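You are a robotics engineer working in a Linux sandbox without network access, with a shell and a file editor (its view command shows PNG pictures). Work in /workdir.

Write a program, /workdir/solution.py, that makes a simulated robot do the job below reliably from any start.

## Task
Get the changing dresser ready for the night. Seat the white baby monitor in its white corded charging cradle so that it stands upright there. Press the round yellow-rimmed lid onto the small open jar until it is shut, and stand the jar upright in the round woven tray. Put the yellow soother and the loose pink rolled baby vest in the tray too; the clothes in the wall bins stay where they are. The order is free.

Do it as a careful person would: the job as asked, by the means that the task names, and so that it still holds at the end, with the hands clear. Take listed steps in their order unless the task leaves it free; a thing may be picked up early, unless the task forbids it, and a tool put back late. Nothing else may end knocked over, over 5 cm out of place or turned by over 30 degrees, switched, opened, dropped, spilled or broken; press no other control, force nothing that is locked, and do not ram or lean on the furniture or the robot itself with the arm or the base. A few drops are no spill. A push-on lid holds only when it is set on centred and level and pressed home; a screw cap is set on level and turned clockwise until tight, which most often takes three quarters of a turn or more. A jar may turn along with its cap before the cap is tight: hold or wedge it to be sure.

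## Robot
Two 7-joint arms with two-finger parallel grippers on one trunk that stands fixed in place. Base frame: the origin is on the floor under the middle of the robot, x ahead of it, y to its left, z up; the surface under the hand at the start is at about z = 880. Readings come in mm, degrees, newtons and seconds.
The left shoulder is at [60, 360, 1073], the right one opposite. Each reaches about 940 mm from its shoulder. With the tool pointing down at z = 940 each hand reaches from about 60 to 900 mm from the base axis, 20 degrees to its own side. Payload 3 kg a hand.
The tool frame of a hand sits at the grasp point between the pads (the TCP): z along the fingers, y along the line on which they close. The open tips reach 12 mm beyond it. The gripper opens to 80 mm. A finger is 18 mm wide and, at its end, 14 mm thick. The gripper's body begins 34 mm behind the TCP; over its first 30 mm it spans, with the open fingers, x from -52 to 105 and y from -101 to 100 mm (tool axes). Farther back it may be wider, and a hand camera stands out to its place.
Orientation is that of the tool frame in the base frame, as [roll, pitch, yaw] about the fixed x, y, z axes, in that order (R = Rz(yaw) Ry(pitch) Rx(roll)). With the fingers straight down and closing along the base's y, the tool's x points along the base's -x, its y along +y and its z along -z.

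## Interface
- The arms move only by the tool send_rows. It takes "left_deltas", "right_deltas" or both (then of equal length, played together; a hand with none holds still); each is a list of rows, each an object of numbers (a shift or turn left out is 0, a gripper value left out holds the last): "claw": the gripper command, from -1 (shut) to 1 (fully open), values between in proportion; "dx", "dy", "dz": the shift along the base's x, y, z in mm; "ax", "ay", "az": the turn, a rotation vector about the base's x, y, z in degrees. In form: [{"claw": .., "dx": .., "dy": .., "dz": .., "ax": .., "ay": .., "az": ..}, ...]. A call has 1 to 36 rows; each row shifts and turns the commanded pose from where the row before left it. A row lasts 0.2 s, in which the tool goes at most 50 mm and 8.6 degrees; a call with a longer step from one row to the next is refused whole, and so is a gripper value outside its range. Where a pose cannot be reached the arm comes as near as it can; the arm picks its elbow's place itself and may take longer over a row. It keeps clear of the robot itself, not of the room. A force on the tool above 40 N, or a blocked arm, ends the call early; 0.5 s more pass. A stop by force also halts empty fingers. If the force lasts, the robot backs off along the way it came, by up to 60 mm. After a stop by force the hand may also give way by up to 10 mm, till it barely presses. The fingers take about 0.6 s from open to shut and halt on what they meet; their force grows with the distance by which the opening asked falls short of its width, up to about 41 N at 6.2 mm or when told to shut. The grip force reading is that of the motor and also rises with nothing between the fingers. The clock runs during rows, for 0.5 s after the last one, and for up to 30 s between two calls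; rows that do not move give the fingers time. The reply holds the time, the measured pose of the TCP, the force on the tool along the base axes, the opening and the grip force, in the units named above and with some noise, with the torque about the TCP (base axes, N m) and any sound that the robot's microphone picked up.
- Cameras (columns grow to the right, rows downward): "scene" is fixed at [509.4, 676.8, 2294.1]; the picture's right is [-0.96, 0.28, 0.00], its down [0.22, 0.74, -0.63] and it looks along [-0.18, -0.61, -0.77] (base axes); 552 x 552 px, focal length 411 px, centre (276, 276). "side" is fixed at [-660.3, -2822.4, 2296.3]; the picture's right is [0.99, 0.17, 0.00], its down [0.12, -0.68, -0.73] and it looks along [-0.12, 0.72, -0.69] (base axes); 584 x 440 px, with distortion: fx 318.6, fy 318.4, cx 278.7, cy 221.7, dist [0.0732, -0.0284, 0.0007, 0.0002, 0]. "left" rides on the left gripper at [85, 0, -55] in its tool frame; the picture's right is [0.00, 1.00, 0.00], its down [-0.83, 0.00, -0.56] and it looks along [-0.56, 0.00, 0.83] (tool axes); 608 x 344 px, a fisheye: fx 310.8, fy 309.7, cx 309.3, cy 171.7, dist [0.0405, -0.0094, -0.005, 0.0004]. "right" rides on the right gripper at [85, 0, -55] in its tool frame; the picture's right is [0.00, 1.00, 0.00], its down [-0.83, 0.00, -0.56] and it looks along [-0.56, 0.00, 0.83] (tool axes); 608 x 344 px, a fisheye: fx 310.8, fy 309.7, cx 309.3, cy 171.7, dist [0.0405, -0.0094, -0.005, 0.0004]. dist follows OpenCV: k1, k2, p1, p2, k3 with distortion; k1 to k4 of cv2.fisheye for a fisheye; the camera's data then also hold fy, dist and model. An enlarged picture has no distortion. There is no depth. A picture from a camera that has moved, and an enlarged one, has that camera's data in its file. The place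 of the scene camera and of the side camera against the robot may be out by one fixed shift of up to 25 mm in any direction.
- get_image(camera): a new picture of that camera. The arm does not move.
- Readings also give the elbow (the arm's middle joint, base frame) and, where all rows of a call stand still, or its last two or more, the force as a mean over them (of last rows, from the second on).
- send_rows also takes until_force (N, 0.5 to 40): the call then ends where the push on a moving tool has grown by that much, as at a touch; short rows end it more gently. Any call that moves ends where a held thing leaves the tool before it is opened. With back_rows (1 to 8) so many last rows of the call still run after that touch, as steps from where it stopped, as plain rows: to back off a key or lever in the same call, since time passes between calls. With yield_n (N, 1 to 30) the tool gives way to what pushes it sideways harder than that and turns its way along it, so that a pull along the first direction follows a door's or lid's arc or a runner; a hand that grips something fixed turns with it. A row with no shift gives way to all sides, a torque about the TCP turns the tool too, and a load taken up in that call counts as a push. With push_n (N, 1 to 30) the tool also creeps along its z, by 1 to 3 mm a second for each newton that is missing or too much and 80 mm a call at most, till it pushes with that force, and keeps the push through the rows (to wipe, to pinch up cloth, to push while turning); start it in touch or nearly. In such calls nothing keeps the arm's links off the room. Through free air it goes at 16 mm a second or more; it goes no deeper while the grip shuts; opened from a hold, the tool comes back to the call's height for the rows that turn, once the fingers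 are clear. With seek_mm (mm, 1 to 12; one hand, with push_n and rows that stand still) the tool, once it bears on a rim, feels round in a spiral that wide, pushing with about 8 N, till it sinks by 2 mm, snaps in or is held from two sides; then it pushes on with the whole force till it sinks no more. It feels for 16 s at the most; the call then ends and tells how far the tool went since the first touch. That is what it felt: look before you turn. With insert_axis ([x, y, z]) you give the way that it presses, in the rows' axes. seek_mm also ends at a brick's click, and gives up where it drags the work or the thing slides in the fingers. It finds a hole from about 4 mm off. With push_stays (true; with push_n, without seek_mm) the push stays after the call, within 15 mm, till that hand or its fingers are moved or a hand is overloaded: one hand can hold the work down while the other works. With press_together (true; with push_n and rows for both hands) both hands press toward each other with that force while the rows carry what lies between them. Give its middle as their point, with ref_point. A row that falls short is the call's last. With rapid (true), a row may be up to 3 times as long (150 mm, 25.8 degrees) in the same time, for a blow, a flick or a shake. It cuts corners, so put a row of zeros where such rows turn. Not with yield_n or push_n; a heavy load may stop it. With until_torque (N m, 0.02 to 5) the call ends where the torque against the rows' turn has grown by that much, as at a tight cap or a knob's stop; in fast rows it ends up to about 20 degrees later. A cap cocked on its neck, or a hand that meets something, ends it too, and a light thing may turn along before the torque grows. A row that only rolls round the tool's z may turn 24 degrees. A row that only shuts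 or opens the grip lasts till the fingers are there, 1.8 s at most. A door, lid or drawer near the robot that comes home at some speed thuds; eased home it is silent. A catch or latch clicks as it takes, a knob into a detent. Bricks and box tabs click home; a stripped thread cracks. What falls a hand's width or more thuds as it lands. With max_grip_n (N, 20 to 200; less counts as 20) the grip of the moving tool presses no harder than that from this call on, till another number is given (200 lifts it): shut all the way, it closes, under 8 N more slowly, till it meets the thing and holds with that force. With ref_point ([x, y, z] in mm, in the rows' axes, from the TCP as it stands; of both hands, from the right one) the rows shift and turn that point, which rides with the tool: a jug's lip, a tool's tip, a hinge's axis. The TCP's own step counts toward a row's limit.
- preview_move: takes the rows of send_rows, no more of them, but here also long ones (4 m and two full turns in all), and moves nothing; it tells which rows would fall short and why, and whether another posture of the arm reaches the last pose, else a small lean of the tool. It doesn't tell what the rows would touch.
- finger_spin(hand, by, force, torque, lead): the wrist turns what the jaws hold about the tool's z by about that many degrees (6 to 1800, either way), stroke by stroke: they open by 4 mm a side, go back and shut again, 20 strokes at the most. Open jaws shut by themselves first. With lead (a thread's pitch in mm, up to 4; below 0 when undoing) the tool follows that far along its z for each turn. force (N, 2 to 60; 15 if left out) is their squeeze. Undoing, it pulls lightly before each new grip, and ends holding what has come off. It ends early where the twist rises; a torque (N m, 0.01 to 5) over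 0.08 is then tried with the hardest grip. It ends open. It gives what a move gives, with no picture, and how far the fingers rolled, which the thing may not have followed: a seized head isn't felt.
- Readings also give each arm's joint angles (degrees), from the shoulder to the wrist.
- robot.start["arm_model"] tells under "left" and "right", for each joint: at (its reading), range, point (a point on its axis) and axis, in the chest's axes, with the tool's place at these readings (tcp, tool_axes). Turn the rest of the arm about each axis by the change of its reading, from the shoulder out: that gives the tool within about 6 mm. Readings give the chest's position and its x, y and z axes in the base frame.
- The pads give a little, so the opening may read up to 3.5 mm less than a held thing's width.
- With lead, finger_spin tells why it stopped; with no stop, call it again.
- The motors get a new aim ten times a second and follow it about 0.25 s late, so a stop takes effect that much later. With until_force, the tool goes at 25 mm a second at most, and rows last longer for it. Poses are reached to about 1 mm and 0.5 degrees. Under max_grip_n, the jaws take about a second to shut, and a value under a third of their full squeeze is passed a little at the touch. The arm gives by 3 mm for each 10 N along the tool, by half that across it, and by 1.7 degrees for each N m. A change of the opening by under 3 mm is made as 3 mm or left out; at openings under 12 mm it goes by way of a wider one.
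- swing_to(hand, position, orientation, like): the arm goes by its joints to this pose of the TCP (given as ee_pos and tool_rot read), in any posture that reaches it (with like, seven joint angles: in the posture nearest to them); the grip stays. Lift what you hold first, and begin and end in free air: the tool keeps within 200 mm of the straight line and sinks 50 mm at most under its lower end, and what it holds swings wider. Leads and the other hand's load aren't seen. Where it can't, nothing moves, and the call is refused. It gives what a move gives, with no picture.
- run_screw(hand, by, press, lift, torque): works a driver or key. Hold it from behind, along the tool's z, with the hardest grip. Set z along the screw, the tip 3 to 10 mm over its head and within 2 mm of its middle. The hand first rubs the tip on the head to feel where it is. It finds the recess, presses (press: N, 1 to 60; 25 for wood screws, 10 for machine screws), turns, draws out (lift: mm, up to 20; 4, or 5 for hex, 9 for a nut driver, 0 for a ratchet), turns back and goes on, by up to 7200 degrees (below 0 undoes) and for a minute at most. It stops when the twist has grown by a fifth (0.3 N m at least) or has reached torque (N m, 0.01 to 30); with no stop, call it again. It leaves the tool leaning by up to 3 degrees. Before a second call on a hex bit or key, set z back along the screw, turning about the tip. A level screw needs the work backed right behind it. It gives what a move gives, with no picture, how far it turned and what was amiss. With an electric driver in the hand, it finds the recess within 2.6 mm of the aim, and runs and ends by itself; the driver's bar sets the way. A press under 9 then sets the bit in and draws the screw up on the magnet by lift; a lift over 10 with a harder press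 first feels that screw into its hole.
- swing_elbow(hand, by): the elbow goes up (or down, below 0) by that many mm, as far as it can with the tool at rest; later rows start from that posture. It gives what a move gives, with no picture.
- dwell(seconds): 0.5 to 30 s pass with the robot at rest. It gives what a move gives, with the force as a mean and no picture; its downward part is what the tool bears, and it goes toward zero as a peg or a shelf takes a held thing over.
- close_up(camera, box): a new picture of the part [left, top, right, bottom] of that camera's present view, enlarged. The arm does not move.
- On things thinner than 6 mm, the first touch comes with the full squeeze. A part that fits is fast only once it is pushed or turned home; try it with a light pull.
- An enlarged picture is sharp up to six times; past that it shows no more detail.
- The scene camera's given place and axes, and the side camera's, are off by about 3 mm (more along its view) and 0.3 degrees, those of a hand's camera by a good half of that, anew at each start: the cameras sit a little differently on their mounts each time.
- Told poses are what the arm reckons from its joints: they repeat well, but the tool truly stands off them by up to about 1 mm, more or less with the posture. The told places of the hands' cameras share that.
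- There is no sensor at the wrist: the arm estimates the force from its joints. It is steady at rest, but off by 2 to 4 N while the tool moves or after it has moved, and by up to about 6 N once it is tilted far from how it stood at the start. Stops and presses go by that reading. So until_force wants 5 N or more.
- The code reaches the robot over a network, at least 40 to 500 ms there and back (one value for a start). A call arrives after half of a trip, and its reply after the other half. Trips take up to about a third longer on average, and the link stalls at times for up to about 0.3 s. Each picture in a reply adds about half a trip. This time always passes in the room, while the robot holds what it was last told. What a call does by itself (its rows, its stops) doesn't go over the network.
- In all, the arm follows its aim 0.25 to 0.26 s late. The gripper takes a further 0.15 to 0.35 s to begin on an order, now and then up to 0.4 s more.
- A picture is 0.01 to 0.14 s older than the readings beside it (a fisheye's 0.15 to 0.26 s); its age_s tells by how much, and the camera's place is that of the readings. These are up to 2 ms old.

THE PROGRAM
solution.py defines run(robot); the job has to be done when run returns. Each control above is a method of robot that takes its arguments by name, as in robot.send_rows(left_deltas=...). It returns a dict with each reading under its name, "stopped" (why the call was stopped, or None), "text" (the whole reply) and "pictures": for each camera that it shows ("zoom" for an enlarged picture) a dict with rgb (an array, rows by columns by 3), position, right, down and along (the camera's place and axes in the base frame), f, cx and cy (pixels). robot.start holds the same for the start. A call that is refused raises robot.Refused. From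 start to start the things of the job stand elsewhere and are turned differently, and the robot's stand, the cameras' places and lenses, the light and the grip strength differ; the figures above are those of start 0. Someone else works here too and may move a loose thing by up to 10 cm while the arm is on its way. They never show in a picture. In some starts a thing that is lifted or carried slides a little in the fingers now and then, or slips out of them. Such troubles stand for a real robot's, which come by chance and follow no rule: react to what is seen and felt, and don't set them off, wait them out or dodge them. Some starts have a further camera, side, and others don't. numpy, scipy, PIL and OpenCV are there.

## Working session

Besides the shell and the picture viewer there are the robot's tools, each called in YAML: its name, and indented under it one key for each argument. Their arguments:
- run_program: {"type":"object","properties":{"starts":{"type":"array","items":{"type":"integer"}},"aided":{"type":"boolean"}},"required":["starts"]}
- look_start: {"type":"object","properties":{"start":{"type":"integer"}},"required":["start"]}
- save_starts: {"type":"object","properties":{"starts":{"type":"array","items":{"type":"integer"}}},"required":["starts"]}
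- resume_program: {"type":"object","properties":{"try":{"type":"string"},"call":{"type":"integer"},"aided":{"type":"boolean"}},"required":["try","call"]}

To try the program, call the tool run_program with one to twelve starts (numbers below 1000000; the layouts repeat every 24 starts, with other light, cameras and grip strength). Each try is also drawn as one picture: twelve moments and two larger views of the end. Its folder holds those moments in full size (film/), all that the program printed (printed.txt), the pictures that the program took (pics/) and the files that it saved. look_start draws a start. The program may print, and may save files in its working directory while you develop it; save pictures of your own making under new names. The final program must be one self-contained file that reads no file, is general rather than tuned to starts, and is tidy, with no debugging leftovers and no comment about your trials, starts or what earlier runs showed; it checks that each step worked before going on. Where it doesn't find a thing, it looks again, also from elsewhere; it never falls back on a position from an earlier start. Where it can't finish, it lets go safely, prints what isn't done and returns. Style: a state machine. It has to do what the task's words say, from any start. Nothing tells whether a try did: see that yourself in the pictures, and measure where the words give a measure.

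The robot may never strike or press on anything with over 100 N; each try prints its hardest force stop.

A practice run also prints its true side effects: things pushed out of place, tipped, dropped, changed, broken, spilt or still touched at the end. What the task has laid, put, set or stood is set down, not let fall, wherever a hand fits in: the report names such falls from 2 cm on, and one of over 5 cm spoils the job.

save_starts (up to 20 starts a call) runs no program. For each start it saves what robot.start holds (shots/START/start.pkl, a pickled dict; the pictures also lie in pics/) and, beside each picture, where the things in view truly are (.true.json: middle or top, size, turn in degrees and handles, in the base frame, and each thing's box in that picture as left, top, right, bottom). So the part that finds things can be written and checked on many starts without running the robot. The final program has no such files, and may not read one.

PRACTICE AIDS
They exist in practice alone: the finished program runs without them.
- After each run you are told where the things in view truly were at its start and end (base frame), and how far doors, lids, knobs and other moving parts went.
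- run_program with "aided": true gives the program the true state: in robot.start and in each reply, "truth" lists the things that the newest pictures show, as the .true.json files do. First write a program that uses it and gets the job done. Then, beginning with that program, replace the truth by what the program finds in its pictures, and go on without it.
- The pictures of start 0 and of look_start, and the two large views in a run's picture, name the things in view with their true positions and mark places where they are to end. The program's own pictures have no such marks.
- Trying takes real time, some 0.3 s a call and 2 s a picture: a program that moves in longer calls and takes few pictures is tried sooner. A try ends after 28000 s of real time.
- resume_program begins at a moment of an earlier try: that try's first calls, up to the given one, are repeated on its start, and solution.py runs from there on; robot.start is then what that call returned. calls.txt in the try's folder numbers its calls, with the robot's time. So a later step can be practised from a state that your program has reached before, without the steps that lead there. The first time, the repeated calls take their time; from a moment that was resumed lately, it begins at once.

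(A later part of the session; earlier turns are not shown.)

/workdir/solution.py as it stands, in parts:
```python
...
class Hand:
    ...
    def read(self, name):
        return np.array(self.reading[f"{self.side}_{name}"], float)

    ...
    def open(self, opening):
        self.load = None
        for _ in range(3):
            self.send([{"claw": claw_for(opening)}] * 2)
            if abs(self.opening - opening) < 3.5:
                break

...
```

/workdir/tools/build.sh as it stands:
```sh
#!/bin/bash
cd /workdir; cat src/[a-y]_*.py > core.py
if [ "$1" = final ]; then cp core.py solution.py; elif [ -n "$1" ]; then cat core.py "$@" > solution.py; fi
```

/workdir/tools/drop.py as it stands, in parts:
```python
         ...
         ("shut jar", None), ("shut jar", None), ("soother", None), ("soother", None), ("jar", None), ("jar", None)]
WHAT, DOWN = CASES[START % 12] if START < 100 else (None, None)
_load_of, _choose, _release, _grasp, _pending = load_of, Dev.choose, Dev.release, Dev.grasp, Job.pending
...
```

View /workdir/view/a.jpg

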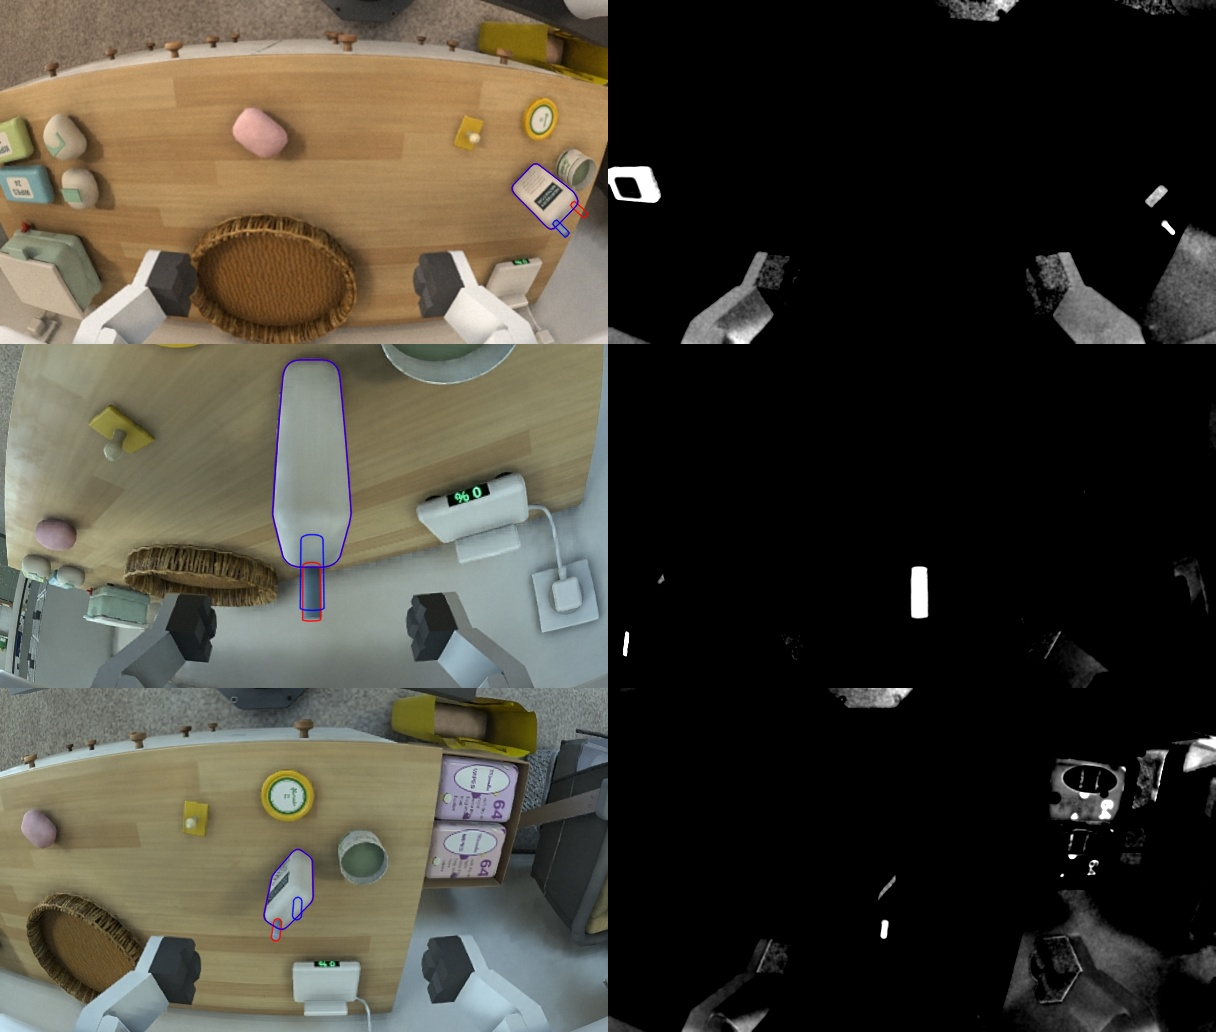

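```bash
cd /workdir/tools && sed -i 's/if START < 100 else/if START in (81, 57, 32) else/' drop.py && ./build.sh tools/dev.py tools/drop.py && python3 -c "import ast;ast.parse(open('/workdir/solution.py').read())"
```

```text
(no output)
```

run_program:
  starts: [90,219,239,260,246,222,204,217,252,81,57,32]
  aided: true

```text
start 90: the program ran to its end; ended at 253 s after 178 calls; force stops 0; side effects: none; picture: runs/020_start90/film.png
truly, at the start (base frame, mm): baby monitor middle [457.0, 197.0, 951.0], turned -33.0 degrees; monitor cradle seat top [685.0, 276.0, 908.0], turned -84.0 degrees; shaver charger middle [-1393.0, -2485.0, 875.0], turned 96.0 degrees; clay mask jar middle [418.0, 291.0, 905.0], turned 16.0 degrees; seagrass tray middle [710.0, -223.0, 904.0], turned 55.0 degrees; soother middle [394.0, 53.0, 895.0], turned 173.0 degrees; rolled baby vest middle [420.0, -247.0, 902.0], turned -35.0 degrees; week rack thursday bin middle [778.0, -207.0, 1194.0], turned to -0.0 degrees (shut 0.0, open 48.0); rolled baby leggings middle [799.0, -232.0, 1178.0], turned -84.0 degrees; week rack friday bin middle [792.0, -338.0, 1194.0], turned to -0.0 degrees (shut 0.0, open 48.0); rolled baby vest middle [794.0, -177.0, 1178.0], turned -84.0 degrees; rolled baby vest middle [807.0, -309.0, 1178.0], turned -84.0 degrees; week rack monday bin middle [739.0, 187.0, 1194.0], turned to -0.0 degrees (shut 0.0, open 48.0); rolled baby leggings middle [812.0, -364.0, 1178.0], turned -84.0 degrees; rolled baby leggings middle [786.0, -101.0, 1178.0], turned -84.0 degrees; week rack wednesday bin middle [765.0, -75.0, 1194.0], turned to -0.0 degrees (shut 0.0, open 48.0)
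truly, at the end (base frame, mm): baby monitor middle [684.0, 277.0, 979.0], turned -84.0 degrees; monitor cradle seat top [685.0, 276.0, 908.0], turned -84.0 degrees; shaver charger middle [-1393.0, -2485.0, 875.0], turned 96.0 degrees; clay mask jar middle [628.0, -224.0, 911.0], turned -4.0 degrees; seagrass tray middle [710.0, -223.0, 904.0], turned 55.0 degrees; soother middle [710.0, -303.0, 901.0], turned -165.0 degrees; rolled baby vest middle [709.0, -224.0, 908.0], turned 85.0 degrees; rolled used nappy middle [448.0, -571.0, 905.0], turned 36.0 degrees; rolled used nappy middle [538.0, -562.0, 905.0], turned 6.0 degrees
truly, parts that move: week rack thursday bin turns from 0 (shut) to 48 (open) degrees: -0 at the start, -0 to -0 on the way, -0 at the end; week rack friday bin turns from 0 (shut) to 48 (open) degrees: -0 at the start, -0 to -0 on the way, -0 at the end; week rack monday bin turns from 0 (shut) to 48 (open) degrees: -0 at the start, -0 to -0 on the way, -0 at the end; week rack wednesday bin turns from 0 (shut) to 48 (open) degrees: -0 at the start, -0 to -0 on the way, -0 at the end; week rack tuesday bin turns from 0 (shut) to 48 (open) degrees: -0 at the start, -0 to -0 on the way, -0 at the end; changing dresser nappy drawer slides from 0 (shut) to 340 (open) mm: 0 at the start, 0 to 0 on the way, 0 at the end; changing dresser cream drawer slides from 0 (shut) to 340 (open) mm: 0 at the start, 0 to 0 on the way, 0 at the end; week rack saturday bin turns from 0 (shut) to 48 (open) degrees: -0 at the start, -0 to -0 on the way, -0 at the end
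tries {} pics 65 cpu 28

start 219: the program ran to its end; ended at 271 s after 186 calls; force stops 0; side effects: none; picture: runs/020_start219/film.png
truly, at the start (base frame, mm): baby monitor middle [483.0, 251.0, 951.0], turned -148.0 degrees; monitor cradle seat top [679.0, 181.0, 908.0], turned -93.0 degrees; shaver charger middle [-1775.0, -2252.0, 875.0], turned 87.0 degrees; clay mask jar middle [342.0, 230.0, 905.0], turned 73.0 degrees; seagrass tray middle [613.0, -188.0, 904.0], turned -166.0 degrees; soother middle [275.0, -191.0, 895.0], turned -148.0 degrees; rolled baby vest middle [301.0, -66.0, 902.0], turned -146.0 degrees; week rack wednesday bin middle [707.0, -178.0, 1194.0], turned to -0.0 degrees (shut 0.0, open 48.0); week rack tuesday bin middle [713.0, -47.0, 1194.0], turned to -0.0 degrees (shut 0.0, open 48.0); week rack thursday bin middle [702.0, -310.0, 1194.0], turned to -0.0 degrees (shut 0.0, open 48.0); week rack monday bin middle [719.0, 85.0, 1194.0], turned to -0.0 degrees (shut 0.0, open 48.0); monitor cradle middle [679.0, 181.0, 910.0], turned -93.0 degrees; monitor cradle plug middle [801.0, 266.0, 1000.0], turned -93.0 degrees; lid middle [333.0, 137.0, 885.0], turned -3.0 degrees; tissue box middle [692.0, -230.0, 1464.0], turned -93.0 degrees; monitor cradle cord middle [764.0, 243.0, 904.0]
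truly, at the end (base frame, mm): baby monitor middle [680.0, 181.0, 979.0], turned -93.0 degrees; monitor cradle seat top [679.0, 181.0, 908.0], turned -93.0 degrees; shaver charger middle [-1775.0, -2252.0, 875.0], turned 87.0 degrees; clay mask jar middle [554.0, -241.0, 911.0], turned 95.0 degrees; seagrass tray middle [613.0, -188.0, 904.0], turned -166.0 degrees; soother middle [612.0, -109.0, 901.0], turned -112.0 degrees; rolled baby vest middle [612.0, -189.0, 908.0], turned -126.0 degrees; rolled used nappy middle [322.0, -624.0, 905.0], turned 27.0 degrees; rolled used nappy middle [412.0, -628.0, 905.0], turned -3.0 degrees; week rack friday bin middle [696.0, -442.0, 1194.0], turned to -0.0 degrees (shut 0.0, open 48.0)
truly, parts that move: week rack wednesday bin turns from 0 (shut) to 48 (open) degrees: -0 at the start, -0 to -0 on the way, -0 at the end; week rack tuesday bin turns from 0 (shut) to 48 (open) degrees: -0 at the start, -0 to -0 on the way, -0 at the end; week rack thursday bin turns from 0 (shut) to 48 (open) degrees: -0 at the start, -0 to -0 on the way, -0 at the end; week rack monday bin turns from 0 (shut) to 48 (open) degrees: -0 at the start, -0 to -0 on the way, -0 at the end; week rack friday bin turns from 0 (shut) to 48 (open) degrees: -0 at the start, -0 to -0 on the way, -0 at the end; changing dresser nappy drawer slides from 0 (shut) to 340 (open) mm: 0 at the start, 0 to 0 on the way, 0 at the end; week rack saturday bin turns from 0 (shut) to 48 (open) degrees: -0 at the start, -0 to -0 on the way, -0 at the end
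APPROACH: the soother has moved
tries {'soother': 2} pics 65 cpu 33

start 239: the program ran to its end; ended at 306 s after 187 calls; force stops 0; side effects: none; picture: runs/020_start239/film.png
truly, at the start (base frame, mm): baby monitor middle [355.0, 99.0, 951.0], turned -38.0 degrees; monitor cradle seat top [657.0, 285.0, 908.0], turned -83.0 degrees; shaver charger middle [-1360.0, -2521.0, 875.0], turned 97.0 degrees; clay mask jar middle [489.0, 384.0, 905.0], turned -140.0 degrees; seagrass tray middle [681.0, -145.0, 904.0], turned -47.0 degrees; soother middle [499.0, 187.0, 895.0], turned -155.0 degrees; rolled baby vest middle [412.0, -253.0, 902.0], turned -66.0 degrees; week rack wednesday bin middle [745.0, -65.0, 1194.0], turned to -0.0 degrees (shut 0.0, open 48.0); rolled baby leggings middle [766.0, -90.0, 1178.0], turned -83.0 degrees; week rack thursday bin middle [761.0, -196.0, 1194.0], turned to -0.0 degrees (shut 0.0, open 48.0); rolled baby vest middle [760.0, -36.0, 1178.0], turned -83.0 degrees; rolled baby vest middle [776.0, -167.0, 1178.0], turned -83.0 degrees; week rack tuesday bin middle [729.0, 66.0, 1194.0], turned to -0.0 degrees (shut 0.0, open 48.0); rolled baby leggings middle [750.0, 41.0, 1178.0], turned -83.0 degrees; rolled baby leggings middle [782.0, -221.0, 1178.0], turned -83.0 degrees; week rack monday bin middle [713.0, 197.0, 1194.0], turned to -0.0 degrees (shut 0.0, open 48.0)
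truly, at the end (base frame, mm): baby monitor middle [657.0, 285.0, 979.0], turned -83.0 degrees; monitor cradle seat top [657.0, 285.0, 908.0], turned -83.0 degrees; shaver charger middle [-1360.0, -2521.0, 875.0], turned 97.0 degrees; clay mask jar middle [607.0, -113.0, 911.0], turned -160.0 degrees; seagrass tray middle [681.0, -145.0, 904.0], turned -47.0 degrees; soother middle [650.0, -220.0, 901.0], turned -154.0 degrees; rolled baby vest middle [683.0, -147.0, 908.0], turned 74.0 degrees; rolled used nappy middle [439.0, -568.0, 905.0], turned 37.0 degrees; rolled used nappy middle [528.0, -557.0, 905.0], turned 7.0 degrees
truly, parts that move: week rack wednesday bin turns from 0 (shut) to 48 (open) degrees: -0 at the start, -0 to -0 on the way, -0 at the end; week rack thursday bin turns from 0 (shut) to 48 (open) degrees: -0 at the start, -0 to -0 on the way, -0 at the end; week rack tuesday bin turns from 0 (shut) to 48 (open) degrees: -0 at the start, -0 to -0 on the way, -0 at the end; week rack monday bin turns from 0 (shut) to 48 (open) degrees: -0 at the start, -0 to -0 on the way, -0 at the end; week rack friday bin turns from 0 (shut) to 48 (open) degrees: -0 at the start, -0 to -0 on the way, -0 at the end; changing dresser nappy drawer slides from 0 (shut) to 340 (open) mm: 0 at the start, 0 to 0 on the way, 0 at the end; changing dresser cream drawer slides from 0 (shut) to 340 (open) mm: 0 at the start, 0 to 0 on the way, 0 at the end; week rack saturday bin turns from 0 (shut) to 48 (open) degrees: -0 at the start, -0 to -0 on the way, -0 at the end
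APPROACH: the soother has moved
tries {'soother': 2} pics 66 cpu 32

start 260: the program ran to its end; ended at 260 s after 174 calls; force stops 0; side effects: none; picture: runs/020_start260/film.png
truly, at the start (base frame, mm): baby monitor middle [543.0, 224.0, 951.0], turned -118.0 degrees; monitor cradle seat top [664.0, 216.0, 908.0], turned -88.0 degrees; clay mask jar middle [313.0, 310.0, 905.0], turned 66.0 degrees; seagrass tray middle [622.0, -163.0, 904.0], turned 5.0 degrees; soother middle [499.0, 46.0, 895.0], turned -162.0 degrees; rolled baby vest middle [405.0, -249.0, 902.0], turned -135.0 degrees; week rack wednesday bin middle [721.0, -140.0, 1194.0], turned to -0.0 degrees (shut 0.0, open 48.0); rolled baby vest middle [739.0, -112.0, 1178.0], turned -88.0 degrees; lid middle [323.0, 144.0, 885.0], turned 2.0 degrees; week rack friday bin middle [731.0, -404.0, 1194.0], turned to -0.0 degrees (shut 0.0, open 48.0); rolled baby leggings middle [736.0, -35.0, 1178.0], turned -88.0 degrees; week rack tuesday bin middle [717.0, -8.0, 1194.0], turned to -0.0 degrees (shut 0.0, open 48.0); week rack monday bin middle [712.0, 124.0, 1194.0], turned to -0.0 degrees (shut 0.0, open 48.0); rolled baby leggings middle [750.0, -431.0, 1178.0], turned -88.0 degrees; rolled baby vest middle [734.0, 20.0, 1178.0], turned -88.0 degrees; rolled baby leggings middle [731.0, 97.0, 1178.0], turned -88.0 degrees
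truly, at the end (base frame, mm): baby monitor middle [663.0, 217.0, 979.0], turned -87.0 degrees; monitor cradle seat top [664.0, 216.0, 908.0], turned -88.0 degrees; clay mask jar middle [547.0, -196.0, 911.0], turned 85.0 degrees; seagrass tray middle [622.0, -163.0, 904.0], turned 5.0 degrees; soother middle [647.0, -194.0, 901.0], turned -84.0 degrees; rolled baby vest middle [592.0, -95.0, 908.0], turned 25.0 degrees; rolled used nappy middle [373.0, -615.0, 905.0], turned 32.0 degrees; rolled used nappy middle [463.0, -612.0, 905.0], turned 2.0 degrees
truly, parts that move: week rack wednesday bin turns from 0 (shut) to 48 (open) degrees: -0 at the start, -0 to -0 on the way, -0 at the end; week rack friday bin turns from 0 (shut) to 48 (open) degrees: -0 at the start, -0 to -0 on the way, -0 at the end; week rack tuesday bin turns from 0 (shut) to 48 (open) degrees: -0 at the start, -0 to -0 on the way, -0 at the end; week rack monday bin turns from 0 (shut) to 48 (open) degrees: -0 at the start, -0 to -0 on the way, -0 at the end; changing dresser nappy drawer slides from 0 (shut) to 340 (open) mm: 0 at the start, 0 to 0 on the way, 0 at the end
APPROACH: the jar has moved
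tries {} pics 61 cpu 25

start 246: the program ran to its end; ended at 246 s after 182 calls; force stops 0; side effects: none; picture: runs/020_start246/film.png
truly, at the start (base frame, mm): baby monitor middle [600.0, 31.0, 951.0], turned -99.0 degrees; monitor cradle seat top [690.0, 108.0, 908.0], turned -94.0 degrees; shaver charger middle [-1839.0, -2246.0, 875.0], turned 86.0 degrees; clay mask jar middle [381.0, 182.0, 905.0], turned -12.0 degrees; seagrass tray middle [479.0, -431.0, 904.0], turned 1.0 degrees; soother middle [552.0, -48.0, 895.0], turned -134.0 degrees; rolled baby vest middle [457.0, -155.0, 902.0], turned 102.0 degrees; week rack wednesday bin middle [707.0, -252.0, 1194.0], turned to -0.0 degrees (shut 0.0, open 48.0); week rack thursday bin middle [697.0, -384.0, 1194.0], turned to -0.0 degrees (shut 0.0, open 48.0); rolled baby leggings middle [723.0, -281.0, 1178.0], turned -94.0 degrees; rolled baby vest middle [718.0, -357.0, 1178.0], turned -94.0 degrees; rolled baby vest middle [728.0, -226.0, 1178.0], turned -94.0 degrees; rolled baby leggings middle [713.0, -412.0, 1178.0], turned -94.0 degrees; rolled baby leggings middle [733.0, -149.0, 1178.0], turned -94.0 degrees; week rack tuesday bin middle [717.0, -120.0, 1194.0], turned to -0.0 degrees (shut 0.0, open 48.0); week rack friday bin middle [687.0, -515.0, 1194.0], turned to -0.0 degrees (shut 0.0, open 48.0)
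truly, at the end (base frame, mm): baby monitor middle [688.0, 107.0, 979.0], turned -97.0 degrees; monitor cradle seat top [690.0, 108.0, 908.0], turned -94.0 degrees; shaver charger middle [-1839.0, -2246.0, 875.0], turned 86.0 degrees; clay mask jar middle [421.0, -374.0, 911.0], turned -94.0 degrees; seagrass tray middle [479.0, -431.0, 904.0], turned 1.0 degrees; soother middle [547.0, -399.0, 901.0], turned -114.0 degrees; rolled baby vest middle [502.0, -456.0, 908.0], turned 42.0 degrees; lid middle [421.0, -374.0, 934.0], turned -84.0 degrees; rolled used nappy middle [309.0, -685.0, 905.0], turned 26.0 degrees; rolled used nappy middle [398.0, -692.0, 905.0], turned -4.0 degrees; week rack friday bin middle [687.0, -515.0, 1194.0], turned to -0.0 degrees (shut 0.0, open 48.0)
truly, parts that move: week rack wednesday bin turns from 0 (shut) to 48 (open) degrees: -0 at the start, -0 to -0 on the way, -0 at the end; week rack thursday bin turns from 0 (shut) to 48 (open) degrees: -0 at the start, -0 to -0 on the way, -0 at the end; week rack tuesday bin turns from 0 (shut) to 48 (open) degrees: -0 at the start, -0 to -0 on the way, -0 at the end; week rack friday bin turns from 0 (shut) to 48 (open) degrees: -0 at the start, -0 to -0 on the way, -0 at the end; week rack monday bin turns from 0 (shut) to 48 (open) degrees: -0 at the start, -0 to -0 on the way, -0 at the end; changing dresser nappy drawer slides from 0 (shut) to 340 (open) mm: 0 at the start, 0 to 0 on the way, 0 at the end; week rack saturday bin turns from 0 (shut) to 48 (open) degrees: -0 at the start, -0 to -0 on the way, -0 at the end; changing dresser cream drawer slides from 0 (shut) to 340 (open) mm: 0 at the start, 0 to 0 on the way, 0 at the end
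tries {} pics 64 cpu 21

start 222: the program ran to its end; ended at 683 s after 465 calls; force stops 0; side effects: cradle was pushed out of place; picture: runs/020_start222/film.png
truly, at the start (base frame, mm): baby monitor middle [600.0, 31.0, 951.0], turned -99.0 degrees; monitor cradle seat top [690.0, 108.0, 908.0], turned -94.0 degrees; shaver charger middle [-1839.0, -2246.0, 875.0], turned 86.0 degrees; clay mask jar middle [381.0, 182.0, 905.0], turned -12.0 degrees; seagrass tray middle [479.0, -431.0, 904.0], turned 1.0 degrees; soother middle [552.0, -48.0, 895.0], turned -134.0 degrees; rolled baby vest middle [457.0, -155.0, 902.0], turned 102.0 degrees; week rack wednesday bin middle [707.0, -252.0, 1194.0], turned to -0.0 degrees (shut 0.0, open 48.0); week rack thursday bin middle [697.0, -384.0, 1194.0], turned to -0.0 degrees (shut 0.0, open 48.0); week rack tuesday bin middle [717.0, -120.0, 1194.0], turned to -0.0 degrees (shut 0.0, open 48.0); week rack friday bin middle [687.0, -515.0, 1194.0], turned to -0.0 degrees (shut 0.0, open 48.0); tissue box middle [691.0, -303.0, 1464.0], turned -94.0 degrees; stacking rings middle [675.0, -502.0, 1447.0], turned -94.0 degrees; blue ring middle [675.0, -502.0, 1404.0], turned -94.0 degrees; green ring middle [675.0, -502.0, 1425.0], turned -94.0 degrees; week rack monday bin middle [727.0, 11.0, 1194.0], turned to -0.0 degrees (shut 0.0, open 48.0)
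truly, at the end (base frame, mm): baby monitor middle [666.0, 120.0, 951.0], turned -98.0 degrees; monitor cradle seat top [743.0, 112.0, 908.0], turned -93.0 degrees; shaver charger middle [-1839.0, -2246.0, 875.0], turned 86.0 degrees; clay mask jar middle [419.0, -481.0, 911.0], turned -83.0 degrees; seagrass tray middle [479.0, -431.0, 904.0], turned 1.0 degrees; soother middle [531.0, -374.0, 901.0], turned -110.0 degrees; rolled baby vest middle [505.0, -456.0, 908.0], turned 42.0 degrees; lid middle [419.0, -481.0, 934.0], turned -55.0 degrees; rolled used nappy middle [309.0, -685.0, 905.0], turned 26.0 degrees; rolled used nappy middle [398.0, -692.0, 905.0], turned -4.0 degrees; week rack friday bin middle [687.0, -515.0, 1194.0], turned to -0.0 degrees (shut 0.0, open 48.0)
truly, parts that move: week rack wednesday bin turns from 0 (shut) to 48 (open) degrees: -0 at the start, -0 to -0 on the way, -0 at the end; week rack thursday bin turns from 0 (shut) to 48 (open) degrees: -0 at the start, -0 to -0 on the way, -0 at the end; week rack tuesday bin turns from 0 (shut) to 48 (open) degrees: -0 at the start, -0 to -0 on the way, -0 at the end; week rack friday bin turns from 0 (shut) to 48 (open) degrees: -0 at the start, -0 to -0 on the way, -0 at the end; week rack monday bin turns from 0 (shut) to 48 (open) degrees: -0 at the start, -0 to -0 on the way, -0 at the end; changing dresser nappy drawer slides from 0 (shut) to 340 (open) mm: 0 at the start, 0 to 0 on the way, 0 at the end; week rack saturday bin turns from 0 (shut) to 48 (open) degrees: -0 at the start, -0 to -0 on the way, -0 at the end; changing dresser cream drawer slides from 0 (shut) to 340 (open) mm: 0 at the start, 0 to 0 on the way, 0 at the end
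APPROACH: the soother has moved
CARRY: the soother slipped from the fingers
Not done: the monitor isn't seated in its cradle
tries {'soother': 3, 'setbacks': 2, 'surveys': 3} pics 140 cpu 73

start 204: the program ran to its end; ended at 246 s after 183 calls; force stops 0; side effects: none; picture: runs/020_start204/film.png
truly, at the start (base frame, mm): baby monitor middle [566.0, 27.0, 951.0], turned -75.0 degrees; monitor cradle seat top [717.0, 171.0, 908.0], turned -89.0 degrees; shaver charger middle [-1593.0, -2399.0, 875.0], turned 91.0 degrees; clay mask jar middle [568.0, 173.0, 905.0], turned -109.0 degrees; seagrass tray middle [674.0, -316.0, 904.0], turned -160.0 degrees; soother middle [393.0, -69.0, 895.0], turned 100.0 degrees; rolled baby vest middle [348.0, -227.0, 902.0], turned 64.0 degrees; week rack thursday bin middle [768.0, -319.0, 1194.0], turned to -0.0 degrees (shut 0.0, open 48.0); week rack monday bin middle [763.0, 77.0, 1194.0], turned to -0.0 degrees (shut 0.0, open 48.0); rolled baby leggings middle [785.0, -214.0, 1178.0], turned -89.0 degrees; week rack wednesday bin middle [766.0, -187.0, 1194.0], turned to -0.0 degrees (shut 0.0, open 48.0); rolled baby leggings middle [781.0, 50.0, 1178.0], turned -89.0 degrees; rolled baby vest middle [784.0, -159.0, 1178.0], turned -89.0 degrees; week rack friday bin middle [769.0, -450.0, 1194.0], turned to -0.0 degrees (shut 0.0, open 48.0); rolled baby vest middle [782.0, -27.0, 1178.0], turned -89.0 degrees; week rack tuesday bin middle [764.0, -55.0, 1194.0], turned to -0.0 degrees (shut 0.0, open 48.0)
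truly, at the end (base frame, mm): baby monitor middle [715.0, 170.0, 979.0], turned -89.0 degrees; monitor cradle seat top [717.0, 171.0, 908.0], turned -89.0 degrees; shaver charger middle [-1593.0, -2399.0, 875.0], turned 91.0 degrees; clay mask jar middle [617.0, -258.0, 911.0], turned 172.0 degrees; seagrass tray middle [674.0, -316.0, 904.0], turned -160.0 degrees; soother middle [642.0, -390.0, 901.0], turned 79.0 degrees; rolled baby vest middle [672.0, -317.0, 908.0], turned -135.0 degrees; rolled used nappy middle [407.0, -653.0, 905.0], turned 31.0 degrees; rolled used nappy middle [497.0, -652.0, 905.0], turned 1.0 degrees
truly, parts that move: week rack thursday bin turns from 0 (shut) to 48 (open) degrees: -0 at the start, -0 to -0 on the way, -0 at the end; week rack monday bin turns from 0 (shut) to 48 (open) degrees: -0 at the start, -0 to -0 on the way, -0 at the end; week rack wednesday bin turns from 0 (shut) to 48 (open) degrees: -0 at the start, -0 to -0 on the way, -0 at the end; week rack friday bin turns from 0 (shut) to 48 (open) degrees: -0 at the start, -0 to -0 on the way, -0 at the end; week rack tuesday bin turns from 0 (shut) to 48 (open) degrees: -0 at the start, -0 to -0 on the way, -0 at the end; changing dresser nappy drawer slides from 0 (shut) to 340 (open) mm: 0 at the start, 0 to 0 on the way, 0 at the end; week rack saturday bin turns from 0 (shut) to 48 (open) degrees: -0 at the start, -0 to -0 on the way, -0 at the end; changing dresser cream drawer slides from 0 (shut) to 340 (open) mm: 0 at the start, 0 to 0 on the way, 0 at the end
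tries {} pics 67 cpu 30

start 217: the program ran to its end; ended at 335 s after 211 calls; force stops 0; side effects: none; picture: runs/020_start217/film.png
truly, at the start (base frame, mm): baby monitor middle [627.0, -64.0, 951.0], turned 97.0 degrees; monitor cradle seat top [687.0, 221.0, 908.0], turned -90.0 degrees; shaver charger middle [-1676.0, -2300.0, 875.0], turned 90.0 degrees; clay mask jar middle [539.0, 85.0, 905.0], turned -87.0 degrees; seagrass tray middle [661.0, -339.0, 904.0], turned -43.0 degrees; soother middle [454.0, 22.0, 895.0], turned 143.0 degrees; rolled baby vest middle [342.0, -106.0, 902.0], turned 67.0 degrees; week rack thursday bin middle [728.0, -270.0, 1194.0], turned to -0.0 degrees (shut 0.0, open 48.0); week rack wednesday bin middle [729.0, -138.0, 1194.0], turned to -0.0 degrees (shut 0.0, open 48.0); rolled baby leggings middle [747.0, -165.0, 1178.0], turned -90.0 degrees; rolled baby vest middle [745.0, -374.0, 1178.0], turned -90.0 degrees; rolled baby vest middle [747.0, -110.0, 1178.0], turned -90.0 degrees; week rack friday bin middle [727.0, -402.0, 1194.0], turned to -0.0 degrees (shut 0.0, open 48.0); week rack monday bin middle [731.0, 126.0, 1194.0], turned to -0.0 degrees (shut 0.0, open 48.0); rolled baby leggings middle [745.0, -429.0, 1178.0], turned -90.0 degrees; rolled baby leggings middle [749.0, 99.0, 1178.0], turned -90.0 degrees
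truly, at the end (base frame, mm): baby monitor middle [687.0, 220.0, 979.0], turned -91.0 degrees; monitor cradle seat top [687.0, 221.0, 908.0], turned -90.0 degrees; shaver charger middle [-1676.0, -2300.0, 875.0], turned 90.0 degrees; clay mask jar middle [586.0, -310.0, 911.0], turned -107.0 degrees; seagrass tray middle [661.0, -339.0, 904.0], turned -43.0 degrees; soother middle [627.0, -411.0, 901.0], turned 163.0 degrees; rolled baby vest middle [685.0, -312.0, 908.0], turned 125.0 degrees; rolled used nappy middle [360.0, -597.0, 905.0], turned 30.0 degrees; rolled used nappy middle [450.0, -597.0, 905.0], turned 0.0 degrees
truly, parts that move: week rack thursday bin turns from 0 (shut) to 48 (open) degrees: -0 at the start, -0 to -0 on the way, -0 at the end; week rack wednesday bin turns from 0 (shut) to 48 (open) degrees: -0 at the start, -0 to -0 on the way, -0 at the end; week rack friday bin turns from 0 (shut) to 48 (open) degrees: -0 at the start, -0 to -0 on the way, -0 at the end; week rack monday bin turns from 0 (shut) to 48 (open) degrees: -0 at the start, -0 to -0 on the way, -0 at the end; week rack tuesday bin turns from 0 (shut) to 48 (open) degrees: -0 at the start, -0 to -0 on the way, -0 at the end; changing dresser nappy drawer slides from 0 (shut) to 340 (open) mm: 0 at the start, 0 to 0 on the way, 0 at the end; week rack saturday bin turns from 0 (shut) to 48 (open) degrees: -0 at the start, -0 to -0 on the way, -0 at the end; week rack sunday bin turns from 0 (shut) to 48 (open) degrees: -0 at the start, -0 to -0 on the way, -0 at the end
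tries {'monitor': 2} pics 76 cpu 37

start 252: the program ran to its end; ended at 261 s after 188 calls; force stops 0; side effects: none; picture: runs/020_start252/film.png
truly, at the start (base frame, mm): baby monitor middle [566.0, 27.0, 951.0], turned -75.0 degrees; monitor cradle seat top [717.0, 171.0, 908.0], turned -89.0 degrees; shaver charger middle [-1593.0, -2399.0, 875.0], turned 91.0 degrees; clay mask jar middle [568.0, 173.0, 905.0], turned -109.0 degrees; seagrass tray middle [674.0, -316.0, 904.0], turned -160.0 degrees; soother middle [393.0, -69.0, 895.0], turned 100.0 degrees; rolled baby vest middle [348.0, -227.0, 902.0], turned 64.0 degrees; week rack monday bin middle [763.0, 77.0, 1194.0], turned to -0.0 degrees (shut 0.0, open 48.0); rolled baby leggings middle [781.0, 50.0, 1178.0], turned -89.0 degrees; week rack thursday bin middle [768.0, -318.0, 1194.0], turned to -0.0 degrees (shut 0.0, open 48.0); lid middle [374.0, 106.0, 885.0], turned 1.0 degrees; monitor cradle middle [717.0, 171.0, 910.0], turned -89.0 degrees; week rack wednesday bin middle [766.0, -187.0, 1194.0], turned to -0.0 degrees (shut 0.0, open 48.0); rolled baby vest middle [782.0, -27.0, 1178.0], turned -89.0 degrees; rolled baby leggings middle [785.0, -214.0, 1178.0], turned -89.0 degrees; week rack tuesday bin middle [764.0, -55.0, 1194.0], turned to -0.0 degrees (shut 0.0, open 48.0)
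truly, at the end (base frame, mm): baby monitor middle [717.0, 170.0, 979.0], turned -88.0 degrees; monitor cradle seat top [717.0, 171.0, 908.0], turned -89.0 degrees; shaver charger middle [-1593.0, -2399.0, 875.0], turned 91.0 degrees; clay mask jar middle [617.0, -259.0, 911.0], turned 170.0 degrees; seagrass tray middle [674.0, -316.0, 904.0], turned -160.0 degrees; soother middle [644.0, -392.0, 901.0], turned 157.0 degrees; rolled baby vest middle [672.0, -318.0, 908.0], turned -135.0 degrees; rolled used nappy middle [407.0, -653.0, 905.0], turned 31.0 degrees; rolled used nappy middle [497.0, -652.0, 905.0], turned 1.0 degrees
truly, parts that move: week rack monday bin turns from 0 (shut) to 48 (open) degrees: -0 at the start, -0 to -0 on the way, -0 at the end; week rack thursday bin turns from 0 (shut) to 48 (open) degrees: -0 at the start, -0 to -0 on the way, -0 at the end; week rack wednesday bin turns from 0 (shut) to 48 (open) degrees: -0 at the start, -0 to -0 on the way, -0 at the end; week rack tuesday bin turns from 0 (shut) to 48 (open) degrees: -0 at the start, -0 to -0 on the way, -0 at the end; changing dresser nappy drawer slides from 0 (shut) to 340 (open) mm: 0 at the start, 0 to 0 on the way, 0 at the end; week rack saturday bin turns from 0 (shut) to 48 (open) degrees: -0 at the start, -0 to -0 on the way, -0 at the end; week rack sunday bin turns from 0 (shut) to 48 (open) degrees: -0 at the start, -0 to -0 on the way, -0 at the end; changing dresser cream drawer slides from 0 (shut) to 340 (open) mm: 0 at the start, 0 to 0 on the way, 0 at the end
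tries {} pics 68 cpu 31

start 81: the program ran to its end; ended at 196 s after 156 calls; force stops 0; side effects: none; picture: runs/020_start81/film.png
truly, at the start (base frame, mm): baby monitor middle [610.0, 113.0, 951.0], turned -49.0 degrees; monitor cradle seat top [703.0, 295.0, 908.0], turned -84.0 degrees; clay mask jar middle [359.0, 101.0, 905.0], turned -26.0 degrees; seagrass tray middle [722.0, -202.0, 904.0], turned -58.0 degrees; soother middle [534.0, 73.0, 895.0], turned -39.0 degrees; rolled baby vest middle [413.0, -114.0, 902.0], turned -105.0 degrees; lid middle [368.0, 200.0, 885.0], turned 6.0 degrees; week rack thursday bin middle [798.0, -188.0, 1194.0], turned to -0.0 degrees (shut 0.0, open 48.0); week rack wednesday bin middle [785.0, -56.0, 1194.0], turned to -0.0 degrees (shut 0.0, open 48.0); week rack monday bin middle [757.0, 206.0, 1194.0], turned to -0.0 degrees (shut 0.0, open 48.0); rolled baby leggings middle [806.0, -82.0, 1178.0], turned -84.0 degrees; rolled baby leggings middle [819.0, -213.0, 1178.0], turned -84.0 degrees; rolled baby leggings middle [778.0, 181.0, 1178.0], turned -84.0 degrees; week rack tuesday bin middle [771.0, 75.0, 1194.0], turned to -0.0 degrees (shut 0.0, open 48.0); rolled baby vest middle [800.0, -27.0, 1178.0], turned -84.0 degrees; rolled baby vest middle [786.0, 104.0, 1178.0], turned -84.0 degrees
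truly, at the end (base frame, mm): baby monitor middle [701.0, 295.0, 979.0], turned -84.0 degrees; monitor cradle seat top [703.0, 295.0, 908.0], turned -84.0 degrees; clay mask jar middle [360.0, 101.0, 905.0], turned -25.0 degrees; seagrass tray middle [722.0, -202.0, 904.0], turned -58.0 degrees; soother middle [721.0, -280.0, 901.0], turned -40.0 degrees; rolled baby vest middle [745.0, -226.0, 908.0], turned -125.0 degrees; rolled used nappy middle [470.0, -554.0, 905.0], turned 36.0 degrees
truly, parts that move: week rack thursday bin turns from 0 (shut) to 48 (open) degrees: -0 at the start, -0 to -0 on the way, -0 at the end; week rack wednesday bin turns from 0 (shut) to 48 (open) degrees: -0 at the start, -0 to -0 on the way, -0 at the end; week rack monday bin turns from 0 (shut) to 48 (open) degrees: -0 at the start, -0 to -0 on the way, -0 at the end; week rack tuesday bin turns from 0 (shut) to 48 (open) degrees: -0 at the start, -0 to -0 on the way, -0 at the end; changing dresser nappy drawer slides from 0 (shut) to 340 (open) mm: 0 at the start, 0 to 0 on the way, 0 at the end; week rack friday bin turns from 0 (shut) to 48 (open) degrees: -0 at the start, -0 to -0 on the way, -0 at the end; week rack saturday bin turns from 0 (shut) to 48 (open) degrees: -0 at the start, -0 to -0 on the way, -0 at the end
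SABOTAGE soother [533 72 903 50 32] [479 -8 901 -90 -48]
APPROACH: the soother has moved
dropped by let_go soother
tries {'dropped': 2} pics 53 cpu 22

start 57: the program ran to its end; ended at 216 s after 163 calls; force stops 0; side effects: none; picture: runs/020_start57/film.png
truly, at the start (base frame, mm): baby monitor middle [610.0, 113.0, 951.0], turned -49.0 degrees; monitor cradle seat top [703.0, 295.0, 908.0], turned -84.0 degrees; shaver charger middle [-1364.0, -2475.0, 875.0], turned 96.0 degrees; clay mask jar middle [359.0, 101.0, 905.0], turned -26.0 degrees; seagrass tray middle [722.0, -202.0, 904.0], turned -58.0 degrees; soother middle [534.0, 73.0, 895.0], turned -39.0 degrees; rolled baby vest middle [413.0, -114.0, 902.0], turned -105.0 degrees; week rack monday bin middle [757.0, 206.0, 1194.0], turned to -0.0 degrees (shut 0.0, open 48.0); rolled baby leggings middle [778.0, 181.0, 1178.0], turned -84.0 degrees; week rack thursday bin middle [798.0, -188.0, 1194.0], turned to -0.0 degrees (shut 0.0, open 48.0); week rack wednesday bin middle [785.0, -56.0, 1194.0], turned to -0.0 degrees (shut 0.0, open 48.0); rolled baby vest middle [814.0, -158.0, 1178.0], turned -84.0 degrees; rolled baby leggings middle [819.0, -213.0, 1178.0], turned -84.0 degrees; rolled baby leggings middle [806.0, -82.0, 1178.0], turned -84.0 degrees; rolled baby vest middle [786.0, 104.0, 1178.0], turned -84.0 degrees; week rack friday bin middle [812.0, -319.0, 1194.0], turned to -0.0 degrees (shut 0.0, open 48.0)
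truly, at the end (base frame, mm): baby monitor middle [702.0, 295.0, 979.0], turned -84.0 degrees; monitor cradle seat top [703.0, 295.0, 908.0], turned -84.0 degrees; shaver charger middle [-1364.0, -2475.0, 875.0], turned 96.0 degrees; clay mask jar middle [359.0, 100.0, 905.0], turned -26.0 degrees; seagrass tray middle [722.0, -202.0, 904.0], turned -58.0 degrees; soother middle [719.0, -280.0, 901.0], turned -17.0 degrees; rolled baby vest middle [745.0, -176.0, 908.0], turned -46.0 degrees; rolled used nappy middle [470.0, -554.0, 905.0], turned 36.0 degrees
truly, parts that move: week rack monday bin turns from 0 (shut) to 48 (open) degrees: -0 at the start, -0 to -0 on the way, -0 at the end; week rack thursday bin turns from 0 (shut) to 48 (open) degrees: -0 at the start, -0 to -0 on the way, -0 at the end; week rack wednesday bin turns from 0 (shut) to 48 (open) degrees: -0 at the start, -0 to -0 on the way, -0 at the end; week rack friday bin turns from 0 (shut) to 48 (open) degrees: -0 at the start, -0 to -0 on the way, -0 at the end; week rack tuesday bin turns from 0 (shut) to 48 (open) degrees: -0 at the start, -0 to -0 on the way, -0 at the end; changing dresser nappy drawer slides from 0 (shut) to 340 (open) mm: 0 at the start, 0 to 0 on the way, 0 at the end; week rack saturday bin turns from 0 (shut) to 48 (open) degrees: -0 at the start, -0 to -0 on the way, -0 at the end; wipes warmer lid turns from 0 (shut) to 105 (open) degrees: -0 at the start, -0 to -0 on the way, -0 at the end
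SABOTAGE soother [534 72 903 51 32] [478 -5 901 -89 -48]
APPROACH: the soother has moved
dropped by let_go soother
tries {'dropped': 2} pics 56 cpu 25

start 32: the program ran to its end; ended at 154 s after 114 calls; force stops 0; side effects: none; picture: runs/020_start32/film.png
truly, at the start (base frame, mm): baby monitor middle [564.0, 181.0, 951.0], turned -36.0 degrees; monitor cradle seat top [657.0, 276.0, 908.0], turned -85.0 degrees; shaver charger middle [-1453.0, -2460.0, 875.0], turned 95.0 degrees; clay mask jar middle [310.0, 336.0, 905.0], turned 65.0 degrees; seagrass tray middle [681.0, -281.0, 904.0], turned 40.0 degrees; soother middle [363.0, -165.0, 895.0], turned 153.0 degrees; rolled baby vest middle [377.0, -290.0, 902.0], turned 148.0 degrees; week rack monday bin middle [710.0, 186.0, 1194.0], turned to -0.0 degrees (shut 0.0, open 48.0); week rack thursday bin middle [744.0, -208.0, 1194.0], turned to -0.0 degrees (shut 0.0, open 48.0); week rack tuesday bin middle [721.0, 55.0, 1194.0], turned to -0.0 degrees (shut 0.0, open 48.0); week rack wednesday bin middle [733.0, -76.0, 1194.0], turned to -0.0 degrees (shut 0.0, open 48.0); week rack friday bin middle [756.0, -339.0, 1194.0], turned to -0.0 degrees (shut 0.0, open 48.0); lid middle [320.0, 186.0, 885.0], turned 5.0 degrees; monitor cradle middle [657.0, 276.0, 910.0], turned -85.0 degrees; stacking rings middle [742.0, -329.0, 1447.0], turned -85.0 degrees; blue ring middle [742.0, -329.0, 1404.0], turned -85.0 degrees
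truly, at the end (base frame, mm): baby monitor middle [656.0, 277.0, 979.0], turned -85.0 degrees; monitor cradle seat top [657.0, 276.0, 908.0], turned -85.0 degrees; shaver charger middle [-1453.0, -2460.0, 875.0], turned 95.0 degrees; clay mask jar middle [310.0, 336.0, 905.0], turned 65.0 degrees; seagrass tray middle [681.0, -281.0, 904.0], turned 40.0 degrees; soother middle [608.0, -311.0, 901.0], turned 174.0 degrees; rolled baby vest middle [652.0, -254.0, 908.0], turned -131.0 degrees; rolled used nappy middle [410.0, -569.0, 905.0], turned 35.0 degrees; rolled used nappy middle [500.0, -561.0, 905.0], turned 5.0 degrees
truly, parts that move: week rack monday bin turns from 0 (shut) to 48 (open) degrees: -0 at the start, -0 to -0 on the way, -0 at the end; week rack thursday bin turns from 0 (shut) to 48 (open) degrees: -0 at the start, -0 to -0 on the way, -0 at the end; week rack tuesday bin turns from 0 (shut) to 48 (open) degrees: -0 at the start, -0 to -0 on the way, -0 at the end; week rack wednesday bin turns from 0 (shut) to 48 (open) degrees: -0 at the start, -0 to -0 on the way, -0 at the end; week rack friday bin turns from 0 (shut) to 48 (open) degrees: -0 at the start, -0 to -0 on the way, -0 at the end; changing dresser nappy drawer slides from 0 (shut) to 340 (open) mm: 0 at the start, 0 to 0 on the way, 0 at the end; changing dresser cream drawer slides from 0 (shut) to 340 (open) mm: 0 at the start, 0 to 0 on the way, 0 at the end; week rack saturday bin turns from 0 (shut) to 48 (open) degrees: -0 at the start, -0 to -0 on the way, -0 at the end
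SABOTAGE soother [364 -166 903 -118 32] [483 -14 901 -78 -48]
APPROACH: the soother isn't where it was
dropped by let_go soother
tries {'dropped': 2} pics 39 cpu 21
```

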